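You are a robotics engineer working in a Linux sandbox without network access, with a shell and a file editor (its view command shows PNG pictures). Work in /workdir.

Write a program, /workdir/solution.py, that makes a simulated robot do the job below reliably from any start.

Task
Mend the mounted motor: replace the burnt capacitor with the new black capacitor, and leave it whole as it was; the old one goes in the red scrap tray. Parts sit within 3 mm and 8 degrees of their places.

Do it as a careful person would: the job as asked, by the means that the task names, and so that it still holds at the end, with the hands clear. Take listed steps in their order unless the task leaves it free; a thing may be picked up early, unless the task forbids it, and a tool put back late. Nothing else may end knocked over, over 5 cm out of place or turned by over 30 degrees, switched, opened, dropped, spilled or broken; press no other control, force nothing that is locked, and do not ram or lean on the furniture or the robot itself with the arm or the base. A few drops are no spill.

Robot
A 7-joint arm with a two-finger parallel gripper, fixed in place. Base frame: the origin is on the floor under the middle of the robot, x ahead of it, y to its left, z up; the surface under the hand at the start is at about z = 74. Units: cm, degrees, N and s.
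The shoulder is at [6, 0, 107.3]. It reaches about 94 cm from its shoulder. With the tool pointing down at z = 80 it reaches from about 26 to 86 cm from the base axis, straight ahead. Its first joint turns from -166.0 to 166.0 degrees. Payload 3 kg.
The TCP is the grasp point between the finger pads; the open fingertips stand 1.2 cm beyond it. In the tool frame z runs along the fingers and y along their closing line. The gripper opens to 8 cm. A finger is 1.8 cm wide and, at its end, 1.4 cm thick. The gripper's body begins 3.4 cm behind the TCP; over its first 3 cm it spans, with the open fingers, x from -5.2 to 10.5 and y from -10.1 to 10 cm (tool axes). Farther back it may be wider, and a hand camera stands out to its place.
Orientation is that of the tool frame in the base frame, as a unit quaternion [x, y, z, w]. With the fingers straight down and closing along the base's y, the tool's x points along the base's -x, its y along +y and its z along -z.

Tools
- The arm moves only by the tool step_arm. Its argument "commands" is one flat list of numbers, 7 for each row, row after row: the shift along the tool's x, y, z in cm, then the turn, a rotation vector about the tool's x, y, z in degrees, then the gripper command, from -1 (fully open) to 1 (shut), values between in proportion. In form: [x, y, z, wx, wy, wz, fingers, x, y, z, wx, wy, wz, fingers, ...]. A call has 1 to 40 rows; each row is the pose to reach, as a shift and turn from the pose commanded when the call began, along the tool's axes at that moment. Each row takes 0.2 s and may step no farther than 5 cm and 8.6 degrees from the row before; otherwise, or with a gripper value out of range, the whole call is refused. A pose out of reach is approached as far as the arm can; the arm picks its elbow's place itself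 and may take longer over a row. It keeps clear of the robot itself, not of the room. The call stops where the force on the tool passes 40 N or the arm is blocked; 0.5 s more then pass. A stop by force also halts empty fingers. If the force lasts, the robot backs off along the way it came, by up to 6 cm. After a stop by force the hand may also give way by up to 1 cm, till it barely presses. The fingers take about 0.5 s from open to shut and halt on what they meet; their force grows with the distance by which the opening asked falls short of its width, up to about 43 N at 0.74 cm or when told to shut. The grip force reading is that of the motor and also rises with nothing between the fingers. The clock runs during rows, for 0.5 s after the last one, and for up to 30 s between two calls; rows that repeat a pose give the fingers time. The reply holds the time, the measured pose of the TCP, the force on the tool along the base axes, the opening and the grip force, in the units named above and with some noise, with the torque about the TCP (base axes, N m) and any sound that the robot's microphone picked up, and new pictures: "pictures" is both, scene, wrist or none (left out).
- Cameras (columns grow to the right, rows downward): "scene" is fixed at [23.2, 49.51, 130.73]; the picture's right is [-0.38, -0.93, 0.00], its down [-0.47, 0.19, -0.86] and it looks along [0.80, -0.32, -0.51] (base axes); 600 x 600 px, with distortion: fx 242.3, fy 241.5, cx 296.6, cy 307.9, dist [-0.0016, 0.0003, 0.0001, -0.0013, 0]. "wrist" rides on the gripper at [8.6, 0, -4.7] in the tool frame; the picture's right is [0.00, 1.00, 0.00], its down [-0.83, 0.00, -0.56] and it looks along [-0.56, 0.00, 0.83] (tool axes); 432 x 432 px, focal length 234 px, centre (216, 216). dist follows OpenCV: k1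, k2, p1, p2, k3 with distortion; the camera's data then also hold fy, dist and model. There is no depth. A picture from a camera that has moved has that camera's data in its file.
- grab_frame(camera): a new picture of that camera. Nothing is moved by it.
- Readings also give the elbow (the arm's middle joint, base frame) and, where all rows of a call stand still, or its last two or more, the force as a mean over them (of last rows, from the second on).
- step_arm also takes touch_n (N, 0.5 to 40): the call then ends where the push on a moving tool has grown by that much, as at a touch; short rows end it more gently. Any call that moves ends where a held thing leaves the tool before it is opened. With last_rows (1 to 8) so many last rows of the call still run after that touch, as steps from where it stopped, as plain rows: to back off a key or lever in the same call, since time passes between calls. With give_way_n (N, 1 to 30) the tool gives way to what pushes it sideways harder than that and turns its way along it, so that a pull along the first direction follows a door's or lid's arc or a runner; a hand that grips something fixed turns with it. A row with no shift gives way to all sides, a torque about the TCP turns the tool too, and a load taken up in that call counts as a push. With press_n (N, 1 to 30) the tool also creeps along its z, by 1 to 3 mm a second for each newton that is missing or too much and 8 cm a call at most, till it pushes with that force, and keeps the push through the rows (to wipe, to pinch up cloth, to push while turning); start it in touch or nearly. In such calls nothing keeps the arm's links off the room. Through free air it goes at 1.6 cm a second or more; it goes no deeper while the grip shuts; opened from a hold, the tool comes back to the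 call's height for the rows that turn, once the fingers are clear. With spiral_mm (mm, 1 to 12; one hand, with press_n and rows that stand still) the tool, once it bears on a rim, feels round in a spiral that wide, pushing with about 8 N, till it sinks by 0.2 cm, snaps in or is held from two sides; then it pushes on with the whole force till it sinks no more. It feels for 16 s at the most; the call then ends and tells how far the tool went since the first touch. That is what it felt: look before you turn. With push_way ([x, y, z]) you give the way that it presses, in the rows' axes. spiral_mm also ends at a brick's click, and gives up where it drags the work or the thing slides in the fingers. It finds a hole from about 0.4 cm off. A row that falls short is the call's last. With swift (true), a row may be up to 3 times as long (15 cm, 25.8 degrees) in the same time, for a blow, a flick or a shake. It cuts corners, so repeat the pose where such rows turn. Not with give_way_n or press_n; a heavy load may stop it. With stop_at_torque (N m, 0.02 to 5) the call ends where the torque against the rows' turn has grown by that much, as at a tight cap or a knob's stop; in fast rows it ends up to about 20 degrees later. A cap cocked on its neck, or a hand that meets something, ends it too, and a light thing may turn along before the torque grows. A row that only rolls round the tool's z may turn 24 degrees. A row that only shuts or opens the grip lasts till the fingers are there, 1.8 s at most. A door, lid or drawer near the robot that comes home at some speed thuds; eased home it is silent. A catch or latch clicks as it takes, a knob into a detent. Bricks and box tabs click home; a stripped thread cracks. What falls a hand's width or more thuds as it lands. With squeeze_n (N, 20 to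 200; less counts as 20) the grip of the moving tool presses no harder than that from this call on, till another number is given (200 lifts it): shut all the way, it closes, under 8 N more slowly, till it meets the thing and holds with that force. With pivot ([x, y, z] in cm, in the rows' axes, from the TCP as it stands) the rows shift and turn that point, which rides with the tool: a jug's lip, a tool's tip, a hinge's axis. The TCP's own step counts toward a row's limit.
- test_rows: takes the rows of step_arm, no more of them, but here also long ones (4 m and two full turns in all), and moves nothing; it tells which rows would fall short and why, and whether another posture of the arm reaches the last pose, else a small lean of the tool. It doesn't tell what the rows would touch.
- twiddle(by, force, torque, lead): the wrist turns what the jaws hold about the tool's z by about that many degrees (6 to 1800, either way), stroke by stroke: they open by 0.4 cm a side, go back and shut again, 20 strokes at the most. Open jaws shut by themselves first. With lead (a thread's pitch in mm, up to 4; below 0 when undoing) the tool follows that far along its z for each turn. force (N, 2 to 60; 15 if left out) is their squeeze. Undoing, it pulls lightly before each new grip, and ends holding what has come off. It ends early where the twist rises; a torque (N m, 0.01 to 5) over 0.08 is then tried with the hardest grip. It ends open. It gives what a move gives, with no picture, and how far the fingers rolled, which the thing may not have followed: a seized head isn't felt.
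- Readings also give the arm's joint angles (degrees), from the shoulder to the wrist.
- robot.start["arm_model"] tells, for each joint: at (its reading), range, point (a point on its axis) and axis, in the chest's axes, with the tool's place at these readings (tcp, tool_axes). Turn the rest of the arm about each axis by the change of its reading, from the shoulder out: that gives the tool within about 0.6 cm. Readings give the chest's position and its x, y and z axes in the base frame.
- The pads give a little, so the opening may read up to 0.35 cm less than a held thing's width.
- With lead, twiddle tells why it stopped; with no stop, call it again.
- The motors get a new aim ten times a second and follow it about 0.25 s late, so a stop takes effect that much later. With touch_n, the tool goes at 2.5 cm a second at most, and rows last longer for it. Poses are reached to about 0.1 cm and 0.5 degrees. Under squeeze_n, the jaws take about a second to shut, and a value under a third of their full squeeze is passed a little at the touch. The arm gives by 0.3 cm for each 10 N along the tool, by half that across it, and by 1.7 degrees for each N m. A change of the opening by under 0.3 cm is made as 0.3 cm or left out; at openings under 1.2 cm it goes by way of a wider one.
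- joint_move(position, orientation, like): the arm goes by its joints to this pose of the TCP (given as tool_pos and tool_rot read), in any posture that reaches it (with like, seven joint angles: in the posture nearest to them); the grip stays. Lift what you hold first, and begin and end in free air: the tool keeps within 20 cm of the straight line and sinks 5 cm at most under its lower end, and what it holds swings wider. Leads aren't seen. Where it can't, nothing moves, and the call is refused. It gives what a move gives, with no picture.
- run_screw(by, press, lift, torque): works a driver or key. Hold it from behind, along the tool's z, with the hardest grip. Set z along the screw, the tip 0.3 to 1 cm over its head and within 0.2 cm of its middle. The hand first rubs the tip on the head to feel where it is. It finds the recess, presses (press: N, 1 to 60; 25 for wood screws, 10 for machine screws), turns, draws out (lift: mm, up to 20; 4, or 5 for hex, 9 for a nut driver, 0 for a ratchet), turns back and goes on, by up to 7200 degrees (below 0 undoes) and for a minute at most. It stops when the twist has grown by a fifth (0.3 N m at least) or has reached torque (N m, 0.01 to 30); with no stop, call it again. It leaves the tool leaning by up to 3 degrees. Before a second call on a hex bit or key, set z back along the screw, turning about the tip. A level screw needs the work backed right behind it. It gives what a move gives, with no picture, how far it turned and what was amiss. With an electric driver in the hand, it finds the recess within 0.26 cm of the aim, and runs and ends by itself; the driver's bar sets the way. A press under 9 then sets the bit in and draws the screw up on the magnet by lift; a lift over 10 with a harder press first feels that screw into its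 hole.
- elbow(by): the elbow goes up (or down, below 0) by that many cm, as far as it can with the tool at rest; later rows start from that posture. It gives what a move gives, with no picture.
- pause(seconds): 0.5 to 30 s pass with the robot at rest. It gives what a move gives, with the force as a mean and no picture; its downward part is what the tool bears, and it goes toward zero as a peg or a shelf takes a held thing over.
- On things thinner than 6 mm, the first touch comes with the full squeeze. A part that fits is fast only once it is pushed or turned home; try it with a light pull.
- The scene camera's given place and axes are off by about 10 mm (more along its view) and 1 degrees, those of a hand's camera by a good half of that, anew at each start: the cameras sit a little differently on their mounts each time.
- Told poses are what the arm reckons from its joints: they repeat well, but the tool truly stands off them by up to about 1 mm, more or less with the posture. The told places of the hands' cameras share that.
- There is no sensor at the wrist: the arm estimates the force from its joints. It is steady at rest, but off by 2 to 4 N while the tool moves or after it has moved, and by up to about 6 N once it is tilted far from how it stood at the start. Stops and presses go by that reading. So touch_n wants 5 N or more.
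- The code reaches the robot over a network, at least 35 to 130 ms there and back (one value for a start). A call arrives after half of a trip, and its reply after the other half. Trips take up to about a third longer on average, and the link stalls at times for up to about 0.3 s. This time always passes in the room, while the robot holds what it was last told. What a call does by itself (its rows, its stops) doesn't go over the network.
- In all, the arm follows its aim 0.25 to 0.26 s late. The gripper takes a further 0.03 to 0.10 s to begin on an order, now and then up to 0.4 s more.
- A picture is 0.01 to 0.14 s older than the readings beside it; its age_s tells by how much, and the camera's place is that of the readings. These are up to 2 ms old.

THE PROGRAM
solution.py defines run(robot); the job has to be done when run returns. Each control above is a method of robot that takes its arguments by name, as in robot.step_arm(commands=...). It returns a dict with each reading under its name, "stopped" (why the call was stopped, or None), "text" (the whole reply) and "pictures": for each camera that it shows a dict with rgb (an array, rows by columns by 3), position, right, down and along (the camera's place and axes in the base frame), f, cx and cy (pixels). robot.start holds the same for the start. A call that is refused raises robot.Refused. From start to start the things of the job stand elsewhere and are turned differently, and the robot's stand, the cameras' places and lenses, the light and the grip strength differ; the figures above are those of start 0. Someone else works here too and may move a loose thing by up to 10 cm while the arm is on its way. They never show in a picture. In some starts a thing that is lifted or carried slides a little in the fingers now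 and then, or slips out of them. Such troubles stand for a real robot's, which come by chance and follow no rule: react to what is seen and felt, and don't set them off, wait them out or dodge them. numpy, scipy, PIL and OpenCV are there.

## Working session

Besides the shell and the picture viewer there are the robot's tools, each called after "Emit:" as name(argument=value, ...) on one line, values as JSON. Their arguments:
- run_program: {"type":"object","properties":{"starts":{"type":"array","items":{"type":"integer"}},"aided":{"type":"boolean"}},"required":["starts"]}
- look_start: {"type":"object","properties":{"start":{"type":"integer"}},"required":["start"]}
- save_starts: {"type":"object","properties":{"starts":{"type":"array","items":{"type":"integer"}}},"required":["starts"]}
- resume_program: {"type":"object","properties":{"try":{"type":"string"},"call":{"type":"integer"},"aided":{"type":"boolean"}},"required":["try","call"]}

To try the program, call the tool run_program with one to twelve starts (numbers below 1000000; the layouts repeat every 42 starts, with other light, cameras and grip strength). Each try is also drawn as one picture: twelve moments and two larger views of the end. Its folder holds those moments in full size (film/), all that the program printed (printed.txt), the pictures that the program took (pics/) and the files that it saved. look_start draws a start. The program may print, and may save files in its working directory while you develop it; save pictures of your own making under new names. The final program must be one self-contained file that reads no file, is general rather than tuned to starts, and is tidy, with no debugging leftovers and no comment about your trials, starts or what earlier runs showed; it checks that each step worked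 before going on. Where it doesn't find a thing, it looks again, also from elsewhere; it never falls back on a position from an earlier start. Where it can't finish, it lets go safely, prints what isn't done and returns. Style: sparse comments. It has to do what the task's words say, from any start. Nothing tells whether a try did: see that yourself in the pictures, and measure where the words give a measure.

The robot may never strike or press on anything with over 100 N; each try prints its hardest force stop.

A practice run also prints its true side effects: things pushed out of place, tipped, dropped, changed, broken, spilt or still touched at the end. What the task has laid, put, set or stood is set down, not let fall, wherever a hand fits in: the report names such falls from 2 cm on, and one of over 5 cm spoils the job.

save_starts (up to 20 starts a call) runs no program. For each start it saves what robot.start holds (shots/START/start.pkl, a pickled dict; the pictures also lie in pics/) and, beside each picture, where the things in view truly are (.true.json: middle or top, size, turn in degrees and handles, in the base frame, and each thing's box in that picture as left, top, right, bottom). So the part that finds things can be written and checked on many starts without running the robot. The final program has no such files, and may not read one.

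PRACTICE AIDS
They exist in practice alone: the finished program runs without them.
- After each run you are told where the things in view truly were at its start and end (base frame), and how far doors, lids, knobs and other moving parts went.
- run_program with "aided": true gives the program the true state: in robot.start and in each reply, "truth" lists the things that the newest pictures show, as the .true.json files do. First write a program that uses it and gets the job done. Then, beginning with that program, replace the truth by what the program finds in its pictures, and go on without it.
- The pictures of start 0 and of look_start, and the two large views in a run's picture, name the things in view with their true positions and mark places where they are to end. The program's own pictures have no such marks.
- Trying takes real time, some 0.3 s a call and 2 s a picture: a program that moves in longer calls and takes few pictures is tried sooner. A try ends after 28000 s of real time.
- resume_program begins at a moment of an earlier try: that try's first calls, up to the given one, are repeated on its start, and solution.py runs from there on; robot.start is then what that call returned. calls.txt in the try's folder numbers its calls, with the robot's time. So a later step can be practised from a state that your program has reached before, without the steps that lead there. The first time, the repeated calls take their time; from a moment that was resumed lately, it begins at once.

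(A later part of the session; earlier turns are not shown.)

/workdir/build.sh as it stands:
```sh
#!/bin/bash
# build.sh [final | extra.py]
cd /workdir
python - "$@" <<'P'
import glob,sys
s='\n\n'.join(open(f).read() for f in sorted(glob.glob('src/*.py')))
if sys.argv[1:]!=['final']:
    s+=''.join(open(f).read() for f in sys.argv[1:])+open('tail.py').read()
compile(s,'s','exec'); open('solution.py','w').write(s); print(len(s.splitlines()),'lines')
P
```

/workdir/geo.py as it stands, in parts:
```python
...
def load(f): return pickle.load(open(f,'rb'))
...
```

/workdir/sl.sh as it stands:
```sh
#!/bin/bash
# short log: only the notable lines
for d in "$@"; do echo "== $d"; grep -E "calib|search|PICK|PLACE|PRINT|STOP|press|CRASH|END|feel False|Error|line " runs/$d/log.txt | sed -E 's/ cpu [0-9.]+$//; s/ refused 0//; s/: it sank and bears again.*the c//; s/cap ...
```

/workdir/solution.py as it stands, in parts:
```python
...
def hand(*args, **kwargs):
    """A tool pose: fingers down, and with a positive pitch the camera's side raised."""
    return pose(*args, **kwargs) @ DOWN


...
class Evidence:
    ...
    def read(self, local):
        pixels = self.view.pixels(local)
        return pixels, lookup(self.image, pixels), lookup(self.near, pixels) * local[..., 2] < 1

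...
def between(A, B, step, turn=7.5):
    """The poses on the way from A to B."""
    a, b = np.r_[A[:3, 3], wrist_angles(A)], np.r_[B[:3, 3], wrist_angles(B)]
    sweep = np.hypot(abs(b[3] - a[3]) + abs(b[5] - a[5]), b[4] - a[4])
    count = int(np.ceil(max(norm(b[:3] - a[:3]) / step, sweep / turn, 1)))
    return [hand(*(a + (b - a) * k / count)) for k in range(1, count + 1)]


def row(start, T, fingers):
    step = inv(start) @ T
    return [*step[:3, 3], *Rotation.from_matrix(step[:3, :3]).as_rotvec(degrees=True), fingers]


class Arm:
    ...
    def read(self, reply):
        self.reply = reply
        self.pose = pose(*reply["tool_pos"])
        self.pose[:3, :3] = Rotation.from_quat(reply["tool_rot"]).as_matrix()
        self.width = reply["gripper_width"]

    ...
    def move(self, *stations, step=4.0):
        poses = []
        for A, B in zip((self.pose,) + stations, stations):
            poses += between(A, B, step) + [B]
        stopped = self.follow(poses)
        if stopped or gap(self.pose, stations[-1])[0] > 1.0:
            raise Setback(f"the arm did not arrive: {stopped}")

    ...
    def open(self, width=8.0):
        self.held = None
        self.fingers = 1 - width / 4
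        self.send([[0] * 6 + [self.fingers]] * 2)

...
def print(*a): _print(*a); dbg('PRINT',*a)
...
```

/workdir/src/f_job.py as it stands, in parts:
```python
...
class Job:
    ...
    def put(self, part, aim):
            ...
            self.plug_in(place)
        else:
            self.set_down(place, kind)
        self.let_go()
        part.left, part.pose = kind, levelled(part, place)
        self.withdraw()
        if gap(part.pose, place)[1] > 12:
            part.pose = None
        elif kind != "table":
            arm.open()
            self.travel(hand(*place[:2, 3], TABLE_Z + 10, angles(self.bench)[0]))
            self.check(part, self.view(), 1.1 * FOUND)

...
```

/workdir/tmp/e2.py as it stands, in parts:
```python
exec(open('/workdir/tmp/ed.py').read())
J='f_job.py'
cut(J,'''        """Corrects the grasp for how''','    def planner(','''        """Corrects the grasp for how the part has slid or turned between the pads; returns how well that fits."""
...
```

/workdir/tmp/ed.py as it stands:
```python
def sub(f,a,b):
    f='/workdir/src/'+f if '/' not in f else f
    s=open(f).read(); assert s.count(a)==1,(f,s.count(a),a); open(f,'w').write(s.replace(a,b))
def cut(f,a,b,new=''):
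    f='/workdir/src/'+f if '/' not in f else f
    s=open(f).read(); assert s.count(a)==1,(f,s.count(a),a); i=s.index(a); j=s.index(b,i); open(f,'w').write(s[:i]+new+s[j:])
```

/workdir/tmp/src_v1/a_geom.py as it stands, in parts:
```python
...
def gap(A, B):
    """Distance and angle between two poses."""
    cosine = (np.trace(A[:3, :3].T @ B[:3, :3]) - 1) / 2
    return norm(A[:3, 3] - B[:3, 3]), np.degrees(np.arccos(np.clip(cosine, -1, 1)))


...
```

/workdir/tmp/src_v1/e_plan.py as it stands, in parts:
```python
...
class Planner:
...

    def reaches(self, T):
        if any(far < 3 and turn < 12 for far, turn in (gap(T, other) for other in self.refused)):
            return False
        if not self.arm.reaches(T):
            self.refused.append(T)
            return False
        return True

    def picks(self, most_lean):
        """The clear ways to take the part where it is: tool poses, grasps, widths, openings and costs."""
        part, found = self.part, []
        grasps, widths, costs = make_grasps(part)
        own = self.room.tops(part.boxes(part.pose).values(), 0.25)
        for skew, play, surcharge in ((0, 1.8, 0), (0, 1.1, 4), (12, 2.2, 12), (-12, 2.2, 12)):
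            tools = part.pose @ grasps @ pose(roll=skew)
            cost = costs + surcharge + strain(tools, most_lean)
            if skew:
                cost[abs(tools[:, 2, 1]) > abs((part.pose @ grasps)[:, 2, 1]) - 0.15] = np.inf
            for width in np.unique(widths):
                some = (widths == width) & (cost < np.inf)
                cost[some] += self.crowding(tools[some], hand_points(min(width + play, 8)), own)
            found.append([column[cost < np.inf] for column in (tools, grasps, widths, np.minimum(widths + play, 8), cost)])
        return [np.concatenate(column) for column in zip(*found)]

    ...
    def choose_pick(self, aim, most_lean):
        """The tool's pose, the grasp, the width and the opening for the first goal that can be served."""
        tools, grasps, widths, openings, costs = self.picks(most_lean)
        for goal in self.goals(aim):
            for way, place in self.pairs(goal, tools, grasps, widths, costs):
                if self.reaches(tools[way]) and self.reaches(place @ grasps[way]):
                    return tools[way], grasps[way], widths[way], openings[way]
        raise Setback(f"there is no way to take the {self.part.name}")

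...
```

Emit:
run_program(starts=[3,16,20,21,23,24,25,27], aided=true)

```text
start 3: the program ran to its end; ended at 271 s after 201 calls; force stops 0; side effects: none; picture: runs/026_start3/film.png
truly, at the start (base frame, cm): new black capacitor middle [49.8, 36.3, 75.0], turned 166.0 degrees; grey capacitor cover middle [60.7, 39.0, 77.2], turned -90.0 degrees; scrap tray top [61.4, 51.6, 74.4], turned -67.0 degrees; green plug middle [54.3, 15.1, 74.6], turned 90.0 degrees; brown plug middle [54.3, 10.9, 74.6], turned 90.0 degrees; yellow plug middle [54.3, 6.7, 74.6], turned 90.0 degrees; green lead middle [66.2, 15.1, 74.3]; blue plug middle [54.3, 2.5, 74.6], turned 90.0 degrees; brown lead middle [66.2, 10.9, 74.3]; red scrap tray middle [61.4, 51.6, 75.5], turned -67.0 degrees; yellow lead middle [66.2, 6.6, 74.3]
truly, at the end (base frame, cm): grey capacitor cover middle [60.7, 39.0, 77.2], turned -90.0 degrees; burnt capacitor middle [60.6, 51.9, 75.4], turned -98.0 degrees; scrap tray top [61.5, 51.6, 74.4], turned -67.0 degrees; red scrap tray middle [61.5, 51.6, 75.5], turned -67.0 degrees; leaflet middle [86.5, 40.4, 87.3], turned -71.0 degrees; green plug middle [54.3, 15.1, 74.6], turned 90.0 degrees; green lead middle [66.2, 15.1, 74.3]; brown plug middle [54.3, 10.9, 74.6], turned 90.0 degrees; brown lead middle [66.2, 10.9, 74.3]; green plug middle [78.1, 15.1, 74.6], turned 90.0 degrees; yellow plug middle [54.3, 6.7, 74.6], turned 90.0 degrees; brown plug middle [78.1, 10.9, 74.6], turned 90.0 degrees; yellow lead middle [66.2, 6.6, 74.3]; yellow plug middle [78.1, 6.7, 74.6], turned 90.0 degrees; blue plug middle [54.3, 2.5, 74.6], turned 90.0 degrees; blue lead middle [66.2, 2.5, 74.3]
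Trying again: the new capacitor is not where it was.
The motor is mended and the burnt capacitor is in the tray.

start 16: the program ran to its end; ended at 297 s after 198 calls; force stops 0; side effects: none; picture: runs/026_start16/film.png
truly, at the start (base frame, cm): new black capacitor middle [52.8, 20.0, 75.0], turned -133.0 degrees; grey capacitor cover middle [65.7, 29.0, 77.2], turned -90.0 degrees; scrap tray top [68.6, 42.2, 74.4], turned -121.0 degrees; blue plug middle [59.3, -7.5, 74.6], turned 90.0 degrees; yellow plug middle [59.3, -3.3, 74.6], turned 90.0 degrees; brown plug middle [59.3, 0.9, 74.6], turned 90.0 degrees; green plug middle [59.3, 5.1, 74.6], turned 90.0 degrees
truly, at the end (base frame, cm): grey capacitor cover middle [65.7, 29.0, 77.2], turned -90.0 degrees; burnt capacitor middle [67.9, 42.3, 75.4], turned -91.0 degrees; scrap tray top [68.6, 42.2, 74.4], turned -121.0 degrees; red scrap tray middle [68.6, 42.2, 75.5], turned -121.0 degrees; green lead middle [71.2, 5.1, 74.3]; green plug middle [59.3, 5.1, 74.6], turned 90.0 degrees; leaflet middle [94.7, 44.4, 87.3], turned -96.0 degrees; brown plug middle [59.3, 0.9, 74.6], turned 90.0 degrees; brown lead middle [71.2, 0.9, 74.3]; green plug middle [83.1, 5.1, 74.6], turned 90.0 degrees; brown plug middle [83.1, 0.9, 74.6], turned 90.0 degrees; yellow plug middle [59.3, -3.3, 74.6], turned 90.0 degrees; yellow lead middle [71.2, -3.4, 74.3]; yellow plug middle [83.1, -3.3, 74.6], turned 90.0 degrees; blue plug middle [59.3, -7.5, 74.6], turned 90.0 degrees; blue lead middle [71.2, -7.5, 74.3]
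The motor is mended and the burnt capacitor is in the tray.

start 20: the program ran to its end; ended at 253 s after 197 calls; force stops 0; side effects: none; picture: runs/026_start20/film.png
truly, at the start (base frame, cm): new black capacitor middle [44.0, 18.2, 75.0], turned -116.0 degrees; grey capacitor cover middle [60.7, 34.0, 77.2], turned -90.0 degrees; scrap tray top [56.8, 47.0, 74.4], turned -70.0 degrees; green plug middle [54.3, 10.1, 74.6], turned 90.0 degrees; brown plug middle [54.3, 5.9, 74.6], turned 90.0 degrees; yellow plug middle [54.3, 1.7, 74.6], turned 90.0 degrees; blue plug middle [54.3, -2.5, 74.6], turned 90.0 degrees; green lead middle [66.2, 10.1, 74.3]; brown lead middle [66.2, 5.9, 74.3]; yellow lead middle [66.2, 1.6, 74.3]; blue lead middle [66.2, -2.6, 74.3]
truly, at the end (base frame, cm): grey capacitor cover middle [60.7, 34.0, 77.2], turned -90.0 degrees; burnt capacitor middle [57.6, 47.0, 75.4], turned -101.0 degrees; scrap tray top [56.9, 47.1, 74.4], turned -70.0 degrees; red scrap tray middle [56.9, 47.1, 75.5], turned -70.0 degrees; leaflet middle [84.4, 35.7, 87.3], turned -95.0 degrees; green lead middle [66.2, 10.1, 74.3]; brown lead middle [66.2, 5.9, 74.3]; green plug middle [78.1, 10.1, 74.6], turned 90.0 degrees; brown plug middle [78.1, 5.9, 74.6], turned 90.0 degrees; yellow plug middle [78.1, 1.7, 74.6], turned 90.0 degrees
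The motor is mended and the burnt capacitor is in the tray.

start 21: the program ran to its end; ended at 353 s after 257 calls; force stops 0; side effects: none; picture: runs/026_start21/film.png
truly, at the start (base frame, cm): new black capacitor middle [51.5, 30.0, 75.0], turned -100.0 degrees; grey capacitor cover middle [70.7, 29.0, 77.2], turned -90.0 degrees; scrap tray top [72.7, 40.7, 74.4], turned -87.0 degrees; green plug middle [64.3, 5.1, 74.6], turned 90.0 degrees; brown plug middle [64.3, 0.9, 74.6], turned 90.0 degrees; yellow plug middle [64.3, -3.3, 74.6], turned 90.0 degrees; blue plug middle [64.3, -7.5, 74.6], turned 90.0 degrees; green lead middle [76.2, 5.1, 74.3]; brown lead middle [76.2, 0.9, 74.3]; yellow lead middle [76.2, -3.4, 74.3]
truly, at the end (base frame, cm): grey capacitor cover middle [70.7, 29.0, 77.2], turned -90.0 degrees; burnt capacitor middle [71.3, 40.5, 75.4], turned -77.0 degrees; scrap tray top [72.7, 40.7, 74.4], turned -87.0 degrees; red scrap tray middle [72.7, 40.7, 75.5], turned -87.0 degrees; green plug middle [64.3, 5.1, 74.6], turned 90.0 degrees; green lead middle [76.2, 5.1, 74.3]; brown plug middle [64.3, 0.9, 74.6], turned 90.0 degrees; brown lead middle [76.2, 0.9, 74.3]; green plug middle [88.1, 5.1, 74.6], turned 90.0 degrees; leaflet middle [101.7, 43.7, 87.3], turned -92.0 degrees; yellow plug middle [64.3, -3.3, 74.6], turned 90.0 degrees; brown plug middle [88.1, 0.9, 74.6], turned 90.0 degrees; yellow lead middle [76.2, -3.4, 74.3]; yellow plug middle [88.1, -3.3, 74.6], turned 90.0 degrees; blue plug middle [64.3, -7.5, 74.6], turned 90.0 degrees; blue lead middle [76.2, -7.6, 74.3]
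Trying again: the part slipped out of the fingers.
The motor is mended and the burnt capacitor is in the tray.

start 23: the program ran to its end; ended at 356 s after 243 calls; force stops 0; side effects: none; picture: runs/026_start23/film.png
truly, at the start (base frame, cm): new black capacitor middle [52.7, 25.7, 75.0], turned -94.0 degrees; grey capacitor cover middle [60.7, 29.0, 77.2], turned -90.0 degrees; scrap tray top [58.3, 44.2, 74.4], turned -57.0 degrees; brown plug middle [54.3, 0.9, 74.6], turned 90.0 degrees; green plug middle [54.3, 5.1, 74.6], turned 90.0 degrees; yellow plug middle [54.3, -3.3, 74.6], turned 90.0 degrees; blue plug middle [54.3, -7.5, 74.6], turned 90.0 degrees; brown lead middle [66.2, 0.9, 74.3]; green lead middle [66.2, 5.1, 74.3]; yellow lead middle [66.2, -3.4, 74.3]; blue lead middle [66.2, -7.6, 74.3]
truly, at the end (base frame, cm): grey capacitor cover middle [60.7, 29.0, 77.2], turned -90.0 degrees; burnt capacitor middle [57.5, 44.1, 75.4], turned -87.0 degrees; scrap tray top [58.4, 44.2, 74.4], turned -57.0 degrees; red scrap tray middle [58.4, 44.2, 75.5], turned -57.0 degrees; leaflet middle [88.1, 39.1, 87.3], turned -82.0 degrees; green plug middle [54.3, 5.1, 74.6], turned 90.0 degrees; green lead middle [66.2, 5.1, 74.3]; brown plug middle [54.3, 0.9, 74.6], turned 90.0 degrees; brown lead middle [66.2, 0.9, 74.3]; green plug middle [78.1, 5.1, 74.6], turned 90.0 degrees; yellow plug middle [54.3, -3.3, 74.6], turned 90.0 degrees; brown plug middle [78.1, 0.9, 74.6], turned 90.0 degrees; yellow lead middle [66.2, -3.4, 74.3]; yellow plug middle [78.1, -3.3, 74.6], turned 90.0 degrees; blue plug middle [54.3, -7.5, 74.6], turned 90.0 degrees; blue lead middle [66.2, -7.6, 74.3]
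The motor is mended and the burnt capacitor is in the tray.

start 24: the program ran to its end; ended at 282 s after 210 calls; force stops 0; side effects: none; picture: runs/026_start24/film.png
truly, at the start (base frame, cm): new black capacitor middle [62.7, 5.2, 75.0], turned -70.0 degrees; grey capacitor cover middle [70.7, 24.0, 77.2], turned -90.0 degrees; scrap tray top [51.0, 26.5, 74.4], turned -162.0 degrees; red scrap tray middle [51.0, 26.5, 75.5], turned -162.0 degrees
truly, at the end (base frame, cm): grey capacitor cover middle [70.7, 24.0, 77.2], turned -90.0 degrees; burnt capacitor middle [52.2, 26.4, 75.4], turned -102.0 degrees; scrap tray top [51.0, 26.6, 74.4], turned -162.0 degrees; red scrap tray middle [51.0, 26.6, 75.5], turned -162.0 degrees; green plug middle [64.3, 0.1, 74.6], turned 90.0 degrees; green lead middle [76.2, 0.1, 74.3]; leaflet middle [101.2, 29.7, 87.3], turned -92.0 degrees; brown plug middle [64.3, -4.1, 74.6], turned 90.0 degrees; brown lead middle [76.2, -4.1, 74.3]; green plug middle [88.1, 0.1, 74.6], turned 90.0 degrees; yellow plug middle [64.3, -8.3, 74.6], turned 90.0 degrees; brown plug middle [88.1, -4.1, 74.6], turned 90.0 degrees; yellow lead middle [76.2, -8.4, 74.3]; yellow plug middle [88.1, -8.3, 74.6], turned 90.0 degrees; blue plug middle [64.3, -12.5, 74.6], turned 90.0 degrees; blue lead middle [76.2, -12.6, 74.3]
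The motor is mended and the burnt capacitor is in the tray.

start 25: the program ran to its end; ended at 576 s after 1481 calls; force stops 0; side effects: none; picture: runs/026_start25/film.png
truly, at the start (base frame, cm): new black capacitor middle [70.2, 12.8, 75.0], turned 111.0 degrees; grey capacitor cover middle [60.7, 24.0, 77.2], turned -90.0 degrees; scrap tray top [62.9, 40.3, 74.4], turned -104.0 degrees; green plug middle [54.3, 0.1, 74.6], turned 90.0 degrees; brown plug middle [54.3, -4.1, 74.6], turned 90.0 degrees; red scrap tray middle [62.9, 40.3, 75.5], turned -104.0 degrees
truly, at the end (base frame, cm): grey capacitor cover middle [60.7, 24.0, 77.2], turned -90.0 degrees; burnt capacitor middle [63.0, 40.1, 75.4], turned -73.0 degrees; scrap tray top [62.9, 40.3, 74.4], turned -104.0 degrees; red scrap tray middle [62.9, 40.3, 75.5], turned -104.0 degrees; leaflet middle [87.4, 28.4, 87.3], turned -93.0 degrees; green plug middle [54.3, 0.1, 74.6], turned 90.0 degrees; green lead middle [66.2, 0.1, 74.3]; brown plug middle [54.3, -4.1, 74.6], turned 90.0 degrees; brown lead middle [66.2, -4.1, 74.3]; green plug middle [78.1, 0.1, 74.6], turned 90.0 degrees; yellow plug middle [54.3, -8.3, 74.6], turned 90.0 degrees; brown plug middle [78.1, -4.1, 74.6], turned 90.0 degrees; blue plug middle [54.3, -12.5, 74.6], turned 90.0 degrees
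Trying again: the part slipped out of the fingers.
Trying again: the part slipped out of the fingers.
The motor is mended and the burnt capacitor is in the tray.

start 27: the program ran to its end; ended at 270 s after 190 calls; force stops 0; side effects: none; picture: runs/026_start27/film.png
truly, at the start (base frame, cm): new black capacitor middle [48.9, 12.6, 75.0], turned 95.0 degrees; grey capacitor cover middle [60.7, 29.0, 77.2], turned -90.0 degrees; scrap tray top [54.2, 44.1, 74.4], turned -114.0 degrees
truly, at the end (base frame, cm): grey capacitor cover middle [60.7, 29.0, 77.2], turned -90.0 degrees; burnt capacitor middle [53.5, 44.2, 75.4], turned -84.0 degrees; scrap tray top [54.3, 44.1, 74.4], turned -114.0 degrees; red scrap tray middle [54.3, 44.1, 75.5], turned -114.0 degrees; leaflet middle [88.1, 30.5, 87.3], turned -86.0 degrees; green plug middle [54.3, 5.1, 74.6], turned 90.0 degrees; green lead middle [66.2, 5.1, 74.3]; brown plug middle [54.3, 0.9, 74.6], turned 90.0 degrees; brown lead middle [66.2, 0.9, 74.3]; green plug middle [78.1, 5.1, 74.6], turned 90.0 degrees; yellow plug middle [54.3, -3.3, 74.6], turned 90.0 degrees; brown plug middle [78.1, 0.9, 74.6], turned 90.0 degrees; yellow plug middle [78.1, -3.3, 74.6], turned 90.0 degrees; blue plug middle [54.3, -7.5, 74.6], turned 90.0 degrees
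The motor is mended and the burnt capacitor is in the tray.
```

```bash
cd /workdir && W=170 ./sl.sh 026_start25; for r in runs/026_*; do echo $r $(grep letgo $r/log.txt | awk '{printf "%s%s", $3, (NR%3?",":" ")}'); done; for r in runs/026_*; do echo $r; grep -E "press|feel False|STOP|heard thud" $r/log.txt | cut -c1-110 | grep -v "True.*snap"; done
```

```text
== 026_start25
  16.4 calib (0.39 -0.44 1.05|0.1 0.1 0.3) (60.69 23.90 73.97|-0.1 0.0 0.0) 120 [('grey c cover', [60.7, 24.0, 77.2], -90.0)]
  16.4 search tray 1.06 (2.04 16.30 1.53|yaw 74.9 tilt 0.0 roll 0.0) ERR -0.13 -0.11 1.10 tilt 0.0 v 7
  16.4 search new c 2.17 (9.89 -11.03 0.95|yaw -159.3 tilt 89.6 roll 0.1) ERR -0.06 -0.12 -0.08 tilt -0.4 v 7
  16.4 PICK new c block hand (8.96 -11.38 2.44|20.7 -24.4 -0.1) off [ 1.49 -0.   -0.99] w 3.8 5.6
  46.2 PLACE new c table (-17.00 -0.00 1.03|yaw 180.0 tilt 90.0 roll 0.0) hand (-18.00 -0.05 2.55|0.0 -24.0 -0.0)
  50.7 PLACE new c table (-17.00 -0.00 1.03|yaw 180.0 tilt 90.0 roll 0.0) hand (-18.09 -0.03 2.50|0.1 -29.2 -0.1)
  61.2 PICK new c block hand (-17.00 -0.00 1.65|-0.0 0.0 -0.0) off [0.62 0.   0.  ] w 3.8 5.6 refused 2
 120.5 PLACE new c table (-17.00 -0.00 1.03|yaw 180.0 tilt 90.0 roll 0.0) hand (-17.02 -0.02 1.71|-0.0 -0.0 -0.0)
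 130.7 PICK new c block hand (-16.07 -0.00 1.65|-0.0 52.0 -0.0) off [0.62 0.   0.93] w 3.8 5.6
 146.1 PLACE new c block (-3.00 -12.50 2.60|yaw 180.0 tilt 0.0 roll 0.0) hand (-3.50 -12.51 3.54|-0.0 -38.0 0.0)
 151.2 PRINT Trying again: the part slipped out of the fingers.
 165.2 search new c 1.96 (-8.91 -12.48 1.02|yaw 27.9 tilt 90.0 roll 0.0) ERR -0.04 -0.06 -0.02 tilt 0.0 v 21
 165.2 PICK new c block hand (-8.91 -12.48 1.64|27.9 0.0 0.0) off [0.62 0.   0.  ] w 3.8 5.6
 190.5 PLACE new c table (-17.00 -0.00 1.03|yaw 180.0 tilt 90.0 roll 0.0) hand (-16.99 0.02 1.72|180.0 0.0 0.0)
 205.1 PICK new c block hand (-17.00 -0.00 1.65|180.0 0.0 0.0) off [0.62 0.   0.  ] w 3.8 5.6 refused 4
 218.2 PLACE new c table (-17.00 -0.00 1.03|yaw 180.0 tilt 90.0 roll 0.0) hand (-16.98 0.02 1.68|180.0 0.0 0.0)
 228.4 PICK new c block hand (-16.07 -0.00 1.65|-0.0 52.0 -0.0) off [0.62 0.   0.93] w 3.8 5.6
 245.6 PLACE new c block (-3.00 -12.50 2.60|yaw 180.0 tilt 0.0 roll 0.0) hand (-3.65 -12.47 3.54|-0.0 -38.0 0.0)
 250.8 PRINT Trying again: the part slipped out of the fingers.
 265.8 search new c 1.82 (-5.72 -8.69 0.96|yaw 157.2 tilt 90.0 roll 0.0) ERR 0.04 -0.11 -0.08 tilt 0.0 v 34
 265.8 PICK new c block hand (-6.75 -8.26 1.99|-22.8 -24.0 -0.0) off [ 1.03 -0.   -1.11] w 3.8 5.6
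 291.0 PLACE new c table (-15.00 -9.00 1.03|yaw 180.0 tilt 90.0 roll 0.0) hand (-16.12 -9.04 2.10|0.0 -24.0 -0.0)
 302.0 PICK new c block hand (-15.00 -9.00 1.65|-0.0 0.0 -0.0) off [0.62 0.   0.  ] w 3.8 5.6 refused 2
 358.9 PLACE new c table (-15.00 -9.00 1.03|yaw 180.0 tilt 90.0 roll 0.0) hand (-15.01 -8.97 1.62|-0.0 -0.0 -0.0)
 369.5 PICK new c block hand (-14.07 -9.00 1.65|-0.0 52.0 -0.0) off [0.62 0.   0.93] w 3.8 5.6
 385.5 PLACE new c block (-3.00 -12.50 2.60|yaw 180.0 tilt 0.0 roll 0.0) hand (-3.61 -12.55 3.51|-0.0 -38.0 0.0)
 409.1 PICK cover park hand (0.00 0.00 4.09|-0.0 0.0 0.0) off [0.   0.   0.94] w 5.6 7.3999999999999995
 422.9 PLACE cover park (-9.50 3.00 2.38|yaw -0.0 tilt 0.0 roll 0.0) hand (-9.46 3.06 3.28|-0.0 0.0 0.0)
 442.4 PICK burnt c tray hand (0.00 0.00 4.33|-0.0 0.0 0.0) off [0.   0.   0.93] w 3.8 5.6
 458.8 PLACE burnt c tray (2.20 16.33 2.60|yaw 15.5 tilt 28.0 roll 0.0) hand (2.60 16.51 3.50|15.5 28.0 0.0)
 481.3 search burnt c 1.12 (2.76 16.24 1.35|yaw -163.1 tilt 90.0 roll 0.0) ERR 0.06 -0.10 -0.09 tilt 0.0 v 61
 481.3 PICK new c seat hand (-3.01 -12.60 3.53|0.1 0.0 0.0) off [0.   0.   0.93] w 3.8 5.6
 508.0 PLACE new c seat (0.00 0.00 3.40|yaw 180.0 tilt 0.0 roll 0.0) hand (0.02 0.02 4.24|-0.0 0.0 0.0)
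 526.3   press (28, 3) {'spiral_mm': 3} True (0.06 0.01 4.30|-0.1 -1.3 0.8) [-0.9, 1.0, 0.1] 3 snap
 533.2 PICK cover seat hand (-9.48 2.97 3.32|-0.7 0.0 0.0) off [0.   0.   0.94] w 5.6 7.3999999999999995
 549.5 PLACE cover seat (0.00 0.00 3.15|yaw -0.0 tilt 0.0 roll 0.0) hand (-0.03 -0.05 4.08|-0.0 0.0 0.0)
 561.3   press (28, 3) {'spiral_mm': 3} True (-0.00 0.05 4.08|0.4 -0.0 0.3) [-0.5, -0.5, 2.2] 3 snap
 576.0 PRINT The motor is mended and the burnt c is in the tray.
 576.0 END
runs/026_start16 2.55,1.20,1.32 1.68,-0.11,0.02 1.27,0.18,0.43 -0.01,-0.48,-0.57 1.87,0.25,0.59 1.05,0.12,0.22
runs/026_start20 2.19,-0.11,-0.04 1.77,0.44,0.47 1.44,0.25,0.12 0.44,0.13,0.12 1.91,0.44,0.48 0.99,-0.00,0.23
runs/026_start21 2.52,-0.02,0.83 2.12,0.52,0.53 1.42,0.12,0.38 -0.05,-0.40,-0.72 2.04,0.54,0.81 1.84,0.92,0.83 1.17,0.21,0.33
runs/026_start23 1.93,-0.48,1.20 2.37,-0.09,-0.03 1.54,-0.15,0.13 1.30,0.24,0.39 -0.02,-0.49,-0.65 1.90,0.57,0.53 1.07,0.24,0.29
runs/026_start24 2.43,-0.03,-0.06 1.57,0.14,-0.09 1.76,0.08,0.57 0.54,0.18,0.24 1.92,0.56,0.55 1.12,0.29,0.45
runs/026_start25 1.14,-0.21,-0.16 2.40,-0.27,0.46 1.93,-0.12,-0.11 1.96,-0.14,-0.13 1.37,-0.17,1.16 2.22,1.00,1.61 2.11,0.22,0.48 1.47,0.12,0.38 0.57,0.10,0.15 1.98,0.16,0.32 1.13,0.24,0.31
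runs/026_start27 1.69,0.49,0.49 1.61,0.22,0.34 -0.27,-0.52,-0.55 1.89,0.45,0.50 1.24,0.14,0.17
runs/026_start3 1.21,-0.36,0.10 1.21,0.13,0.11 -0.33,-0.66,-0.27 1.79,0.53,0.55 0.96,-0.07,0.17
runs/026_start16
 241.0   press (28, 3) {'spiral_mm': 3} True (0.00 -0.06 4.31|-0.0 -1.0 0.0) [-0.8, -1.0, 1.1] 3: it sank and 
 281.6   press (28, 3) {'spiral_mm': 3} True (-0.04 -0.08 4.15|1.4 -0.1 -0.7) [-0.7, -3.5, -2.5] 3: it sank an
runs/026_start20
 202.3   press (28, 3) {'spiral_mm': 3} True (0.09 -0.06 4.26|0.0 1.0 0.0) [1.7, 0.2, -1.0] 3: it sank and bea
 238.5   press (28, 3) {'spiral_mm': 3} True (0.10 -0.07 4.03|0.2 -0.5 -0.2) [0.7, -1.0, -0.7] 3: it sank and 
runs/026_start21
 205.5   press (28, 3) {'spiral_mm': 3} True (-0.08 0.06 4.31|0.3 1.6 0.3) [-0.6, -0.1, 1.1] 3: it sank and be
 337.6   press (28, 3) {'spiral_mm': 3} True (-0.04 0.05 4.06|-0.4 -0.3 0.2) [-0.8, 0.2, 1.6] 3: it sank and b
runs/026_start23
 139.7   feel False left 1.30 (-3.57 -12.54 4.23|-0.3 -37.9 1.1) [-0.2, -1.2, -0.7]  
 152.3   press (10, 3) {'spiral_mm': 4} False (-3.57 -12.54 3.82|-0.3 -37.9 1.1) [-0.5, -1.2, -0.8]  
 282.4   press (28, 3) {'spiral_mm': 3} False (-0.20 -0.08 4.57|-0.0 0.5 0.2) [2.1, 1.4, -3.1] 3: it sank and 
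 300.6   press (28, 3) {'spiral_mm': 2} True (-0.13 -0.12 4.40|-0.3 0.6 1.6) [0.1, 1.3, -0.2] 3: it sank and b
 339.6   press (28, 3) {'spiral_mm': 3} True (-0.07 -0.08 4.09|-0.0 -0.3 -0.7) [0.7, 1.6, 1.0] 3: it sank and 
runs/026_start24
 227.4   press (28, 3) {'spiral_mm': 3} True (0.04 -0.07 4.33|0.1 1.0 -0.1) [1.0, -1.3, -0.8] 3: it sank and b
 267.5   press (28, 3) {'spiral_mm': 3} True (-0.03 -0.09 4.11|-0.1 -0.5 0.1) [-0.5, -0.8, 0.7] 3: it sank and
runs/026_start25
 526.3   press (28, 3) {'spiral_mm': 3} True (0.06 0.01 4.30|-0.1 -1.3 0.8) [-0.9, 1.0, 0.1] 3: it sank and be
 561.3   press (28, 3) {'spiral_mm': 3} True (-0.00 0.05 4.08|0.4 -0.0 0.3) [-0.5, -0.5, 2.2] 3: it sank and b
runs/026_start27
  73.0   feel False left 1.57 (-3.82 -12.51 4.84|-0.5 -41.1 0.4) [1.1, 1.4, 0.5] 3: the force on the tool chan
  76.8   press (10, 3) {'spiral_mm': 4} False (-3.73 -12.61 4.04|-0.5 -42.3 0.8) [1.2, -2.1, -1.8] 3: it sank 
 194.9   press (28, 3) {'spiral_mm': 3} False (0.22 -0.03 4.70|-0.4 0.5 0.3) [-0.6, -0.7, 0.4] 3: it sank and 
 215.9   press (28, 3) {'spiral_mm': 2} True (0.01 0.04 4.37|-0.1 -2.8 -1.1) [-0.6, 0.8, 0.5] 3: it sank and b
 254.6   press (28, 3) {'spiral_mm': 3} True (-0.12 -0.03 4.15|0.1 0.1 -0.1) [-0.7, 1.3, 0.9] 3: it sank and b
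runs/026_start3
 222.4   press (28, 3) {'spiral_mm': 3} True (-0.04 -0.02 4.36|-0.4 1.7 -0.2) [-0.8, -2.1, 2.3] 3: it sank and
 256.0   press (28, 3) {'spiral_mm': 3} True (-0.02 -0.06 4.03|0.1 -0.5 -0.1) [0.2, 1.4, 2.6] 3: it sank and b
```

```bash
cd /workdir && grep -nE "^(4[0-9]|5[0-9]) " runs/026_start25/calls.txt | tr '\n' ';' | cut -c1-900; echo; awk '$2>=200 && $2<=206' runs/026_start25/calls.txt | head -12 | tr '\n' ';'; awk '$1>=46 && $1<=125' runs/026_start25/log.txt | cut -c1-170
```

```text
40:40 51.7 s test_rows;41:41 53.2 s step_arm;42:42 53.2 s grab_frame;43:43 55.1 s step_arm;44:44 57.0 s step_arm;45:45 58.1 s step_arm;46:46 59.3 s step_arm;47:47 59.4 s grab_frame;48:48 61.2 s step_arm;49:49 61.7 s test_rows;50:50 61.8 s test_rows;51:51 61.8 s test_rows;52:52 61.9 s test_rows;53:53 62.0 s test_rows;54:54 62.0 s test_rows;55:55 62.1 s test_rows;56:56 62.2 s test_rows;57:57 62.3 s test_rows;58:58 62.4 s test_rows;59:59 62.4 s test_rows;

675 200.5 s step_arm;676 201.9 s step_arm;677 203.1 s step_arm;678 203.2 s grab_frame;679 205.1 s step_arm;680 205.7 s test_rows;  46.2 PLACE new capacitor table (-17.00 -0.00 1.03|yaw 180.0 tilt 90.0 roll 0.0) hand (-18.00 -0.05 2.55|0.0 -24.0 -0.0) cpu 0.0
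  50.7   carried (-18.00 -0.05 4.07|-0.1 -24.1 0.1) bottom 1.5
  50.7   track new capacitor 1.23 (-17.03 0.02 2.53|yaw 179.9 tilt 95.1 roll -0.1) d 0.07 5.1 ERR 0.12 -0.05 -0.07 tilt 5.1 v 10
  50.7 PLACE new capacitor table (-17.00 -0.00 1.03|yaw 180.0 tilt 90.0 roll 0.0) hand (-18.09 -0.03 2.50|0.1 -29.2 -0.1) cpu 0.0
  53.2   carried (-18.07 -0.06 3.22|0.6 -29.4 -0.4) bottom 0.7
  53.2   track new capacitor 1.10 (-16.92 -0.08 1.76|yaw -179.6 tilt 89.9 roll 0.2) d 0.00 0.0 ERR 0.12 -0.05 -0.07 tilt 4.9 v 11
  55.1   feel True left 0.08 (-18.10 0.04 3.33|-0.3 -29.2 0.4) [-0.7, 0.0, 0.3]  
  57.0   feel True left 0.69 (-18.06 0.00 2.49|-0.1 -29.4 -0.1) [-0.7, -3.0, 1.2] 6: the force on the tool changed by as much as was asked; th 
  59.3     letgo 1.14
  59.3     letgo -0.21
  59.3     letgo -0.16
  61.2 PICK new capacitor block hand (-17.00 -0.00 1.65|-0.0 0.0 -0.0) off [0.62 0.   0.  ] w 3.8 5.6 refused 2 cpu 1.5
 110.8   track new capacitor 2.29 (-17.11 -0.00 1.03|yaw 179.6 tilt 90.0 roll -0.0) d 0.11 0.4 ERR -0.07 -0.06 0.00 tilt 0.0 v 13
 112.4   track new capacitor 2.11 (-17.13 -0.02 1.03|yaw 179.5 tilt 90.0 roll -0.0) d 0.03 0.1 ERR -0.09 -0.08 0.00 tilt 0.0 v 14
 114.8   feel True left 0.12 (-17.09 0.09 1.69|-0.6 0.2 -0.1) [1.4, -0.2, 0.2]  
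 119.1   shut 3.72 [37.7, 24.6, -3.6, 145.0, 7.8, 10.4, 27.4]
 120.5 PLACE new capacitor table (-17.00 -0.00 1.03|yaw 180.0 tilt 90.0 roll 0.0) hand (-17.02 -0.02 1.71|-0.0 -0.0 -0.0) cpu 0.0
 122.2   carried (-17.08 -0.00 3.06|-0.1 -0.2 0.0) bottom 1.3
 122.2   track new capacitor 1.74 (-16.95 -0.02 2.31|yaw 180.0 tilt 89.9 roll 0.1) d 0.08 0.0 ERR 0.10 -0.08 -0.02 tilt -0.1 v 15
 124.4   feel True left 0.13 (-16.96 -0.01 2.52|-0.1 0.3 -0.2) [-1.1, 0.9, 0.9]  
```

```bash
cd /workdir && cat > tmp/mk.py <<'E'
import glob,sys,pickle,numpy as np
run,body=sys.argv[1],open(sys.argv[2]).read()
d=pickle.load(open(f'/workdir/runs/{run}/log.pkl','rb'))
s='\n\n'.join(open(f).read() for f in sorted(glob.glob('/workdir/src/*.py')))
open('/workdir/solution.py','w').write(s+f"\nB=np.array({d['B'].tolist()})\nMOUNT=np.array({d['mount'].tolist()})\n"+body)
E
cat > tmp/x1.py <<'E'
def run(robot):
    arm=Arm(robot); print(arm.reply['joint angles'])
    def t(T,step=10,turn=30):
        rows=[row(arm.pose,s,arm.fingers) for s in between(arm.pose,T,step,turn)]
        print(len(rows),robot.test_rows(commands=[float(v) for r in rows for v in r])[:420])
    t(B@hand(-16.07,0,1.65,0,52)); t(B@hand(-3.5,-12.5,3.54,0,-38)); t(B@hand(-16.07,0,1.65,0,52),2,5); t(B@hand(-16.07,0,1.65,0,46))
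    arm.move(B@hand(-17,0,10)); print(arm.reply['joint angles'])
    t(B@hand(-16.07,0,1.65,0,52)); t(B@hand(-3.5,-12.5,3.54,0,-38))
E
python tmp/mk.py 026_start25 tmp/x1.py
```

```text
(no output)
```

Emit:
resume_program(try="026_start25", call=48, aided=true)

```text
start 25: the program crashed; ended at 61 s after 1 calls; force stops 0; side effects: none; picture: runs/027_start25/film.png
truly, at the start (base frame, cm): new black capacitor middle [70.2, 12.8, 75.0], turned 111.0 degrees; grey capacitor cover middle [60.7, 24.0, 77.2], turned -90.0 degrees; scrap tray top [62.9, 40.3, 74.4], turned -104.0 degrees; green plug middle [54.3, 0.1, 74.6], turned 90.0 degrees; brown plug middle [54.3, -4.1, 74.6], turned 90.0 degrees; red scrap tray middle [62.9, 40.3, 75.5], turned -104.0 degrees
truly, at the end (base frame, cm): new black capacitor middle [43.2, 24.0, 75.0], turned 90.0 degrees; grey capacitor cover middle [60.7, 24.0, 77.2], turned -90.0 degrees; scrap tray top [62.9, 40.3, 74.4], turned -104.0 degrees; red scrap tray middle [62.9, 40.3, 75.5], turned -104.0 degrees; green plug middle [54.3, 0.1, 74.6], turned 90.0 degrees; brown plug middle [54.3, -4.1, 74.6], turned 90.0 degrees; green lead middle [66.2, 0.1, 74.3]; yellow plug middle [54.3, -8.3, 74.6], turned 90.0 degrees; brown lead middle [66.2, -4.1, 74.3]; blue plug middle [54.3, -12.5, 74.6], turned 90.0 degrees; yellow lead middle [66.2, -8.4, 74.3]; green plug middle [78.1, 0.1, 74.6], turned 90.0 degrees; leaflet middle [87.4, 28.4, 87.3], turned -93.0 degrees; blue lead middle [66.2, -12.6, 74.3]
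[71.2, 19.6, -16.9, 152.5, 66.4, -20.2, -11.5]
Traceback (most recent call last):
  File "solution.py", line 1313, in run
    t(B@hand(-16.07,0,1.65,0,52)); t(B@hand(-3.5,-12.5,3.54,0,-38)); t(B@hand(-16.07,0,1.65,0,52),2,5); t(B@hand(-16.07,0,1.65,0,46))
    ~^^^^^^^^^^^^^^^^^^^^^^^^^^^^
  File "solution.py", line 1312, in t
    print(len(rows),robot.test_rows(commands=[float(v) for r in rows for v in r])[:420])
                    ~~~~~~~~~~~~~~~~~~~~~~~~~~~~~~~~~~~~~~~~~~~~~~~~~~~~~~~~~~~~~^^^^^^
KeyError: slice(None, 420, None)
```

```bash
cd /workdir && sed -i 's/print(len(rows),robot.test_rows(commands=\[float(v) for r in rows for v in r\])\[:420\])/print(len(rows),str({k:v for k,v in robot.test_rows(commands=[float(v) for r in rows for v in r]).items() if k!="text"})[:520])/' tmp/x1.py && python tmp/mk.py 026_start25 tmp/x1.py
```

```text
(no output)
```

Emit:
resume_program(try="026_start25", call=48, aided=true)

```text
start 25: the program ran to its end; ended at 63 s after 7 calls; force stops 0; side effects: none; picture: runs/028_start25/film.png
truly, at the start (base frame, cm): new black capacitor middle [70.2, 12.8, 75.0], turned 111.0 degrees; grey capacitor cover middle [60.7, 24.0, 77.2], turned -90.0 degrees; scrap tray top [62.9, 40.3, 74.4], turned -104.0 degrees; green plug middle [54.3, 0.1, 74.6], turned 90.0 degrees; brown plug middle [54.3, -4.1, 74.6], turned 90.0 degrees; red scrap tray middle [62.9, 40.3, 75.5], turned -104.0 degrees
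truly, at the end (base frame, cm): new black capacitor middle [43.2, 24.0, 75.0], turned 90.0 degrees; grey capacitor cover middle [60.7, 24.0, 77.2], turned -90.0 degrees; scrap tray top [62.9, 40.3, 74.4], turned -104.0 degrees; red scrap tray middle [62.9, 40.3, 75.5], turned -104.0 degrees; green plug middle [54.3, 0.1, 74.6], turned 90.0 degrees; green lead middle [66.2, 0.1, 74.3]; brown lead middle [66.2, -4.1, 74.3]; yellow lead middle [66.2, -8.4, 74.3]; green plug middle [78.1, 0.1, 74.6], turned 90.0 degrees; leaflet middle [87.4, 28.4, 87.3], turned -93.0 degrees; blue lead middle [66.2, -12.6, 74.3]
hes the last pose)', 'truth': [{'name': 'new black capacitor', 'centre': [43.2, 24.0, 75.0], 'size': [3.8, 2.0, 3.9], 'yaw': 90.0, 'tilt': 90, 'foot_top_z': [74.0, 76.0]}, {'name': 'grey capacitor cover', 'centre': [60.7, 24.0, 77.2], 'size': [5.6, 4.0, 4.7], 'yaw': -90.0, 'tilt': 0, 'foot_top_z': [74.8, 79.5]}, {'name': 'scrap tray', 'top': [62.9, 40.3, 74.
17 {'stopped': None, 'every row is in reach': '', 'truth': [{'name': 'new black capacitor', 'centre': [43.2, 24.0, 75.0], 'size': [3.8, 2.0, 3.9], 'yaw': 90.0, 'tilt': 90, 'foot_top_z': [74.0, 76.0]}, {'name': 'grey capacitor cover', 'centre': [60.7, 24.0, 77.2], 'size': [5.6, 4.0, 4.7], 'yaw': -90.0, 'tilt': 0, 'foot_top_z': [74.8, 79.5]}, {'name': 'scrap tray', 'top': [62.9, 40.3, 74.4], 'size': [10.4, 9.4], 'yaw': -104.0}, {'name': 'red scrap tray', 'centre': [62.9, 40.3, 75.5], 'size': [11.0, 10.0, 3.0], 'yaw': -1
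3 {'stopped': None, 'every row is in reach': '', 'truth': [{'name': 'new black capacitor', 'centre': [43.2, 24.0, 75.0], 'size': [3.8, 2.0, 3.9], 'yaw': 90.0, 'tilt': 90, 'foot_top_z': [74.0, 76.0]}, {'name': 'grey capacitor cover', 'centre': [60.7, 24.0, 77.2], 'size': [5.6, 4.0, 4.7], 'yaw': -90.0, 'tilt': 0, 'foot_top_z': [74.8, 79.5]}, {'name': 'scrap tray', 'top': [62.9, 40.3, 74.4], 'size': [10.4, 9.4], 'yaw': -104.0}, {'name': 'red scrap tray', 'centre': [62.9, 40.3, 75.5], 'size': [11.0, 10.0, 3.0], 'yaw': -1
[104.8, 29.0, -65.8, 143.7, 50.8, 35.0, -3.1]
2 {'stopped': None, 'every row is in reach': '', 'truth': [{'name': 'new black capacitor', 'centre': [43.2, 24.0, 75.0], 'size': [3.8, 2.0, 3.9], 'yaw': 90.0, 'tilt': 90, 'foot_top_z': [74.0, 76.0]}, {'name': 'grey capacitor cover', 'centre': [60.7, 24.0, 77.2], 'size': [5.6, 4.0, 4.7], 'yaw': -90.0, 'tilt': 0, 'foot_top_z': [74.8, 79.5]}, {'name': 'scrap tray', 'top': [62.9, 40.3, 74.4], 'size': [10.4, 9.4], 'yaw': -104.0}, {'name': 'red scrap tray', 'centre': [62.9, 40.3, 75.5], 'size': [11.0, 10.0, 3.0], 'yaw': -1
2 {'stopped': None, 'every row is in reach': '', 'truth': [{'name': 'new black capacitor', 'centre': [43.2, 24.0, 75.0], 'size': [3.8, 2.0, 3.9], 'yaw': 90.0, 'tilt': 90, 'foot_top_z': [74.0, 76.0]}, {'name': 'grey capacitor cover', 'centre': [60.7, 24.0, 77.2], 'size': [5.6, 4.0, 4.7], 'yaw': -90.0, 'tilt': 0, 'foot_top_z': [74.8, 79.5]}, {'name': 'scrap tray', 'top': [62.9, 40.3, 74.4], 'size': [10.4, 9.4], 'yaw': -104.0}, {'name': 'red scrap tray', 'centre': [62.9, 40.3, 75.5], 'size': [11.0, 10.0, 3.0], 'yaw': -1
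```

```bash
cd /workdir && head -4 runs/028_start25/printed.txt | sed "s/'truth.*//" | cut -c1-600
```

```text
[71.2, 19.6, -16.9, 152.5, 66.4, -20.2, -11.5]
3 {'stopped': None, 'every row is in reach': '', 
3 {'stopped': None, 'would fall short': 'row 3 (row 3: joint 6 at its end (1 is at the shoulder); short by 5.0 cm and 2.0 degrees; another posture of the arm reaches the last pose)', 
17 {'stopped': None, 'every row is in reach': '', 
```

```bash
cd /workdir && cat > tmp/e4.py <<'E'
exec(open('/workdir/tmp/ed.py').read())
J='f_job.py'; P='e_plan.py'
sub(J,'        elif kind != "table":\n            arm.open()','        else:\n            arm.open()')
cut(P,"    def reaches(self, T):","    def picks(",'''    def reaches(self, *tools):
        if any(far < 3 and turn < 12 for far, turn in (gap(T, other) for T in tools for other in self.refused)):
            return False
        for T in tools:
            if not self.arm.reaches(T):
                self.refused.append(T)
                return False
        return True

''')
sub(P,"self.reaches(tools[way]) and self.reaches(place @ grasps[way])","self.reaches(tools[way], place @ grasps[way])")
E
python tmp/e4.py && ./build.sh
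```

```text
1376 lines
```

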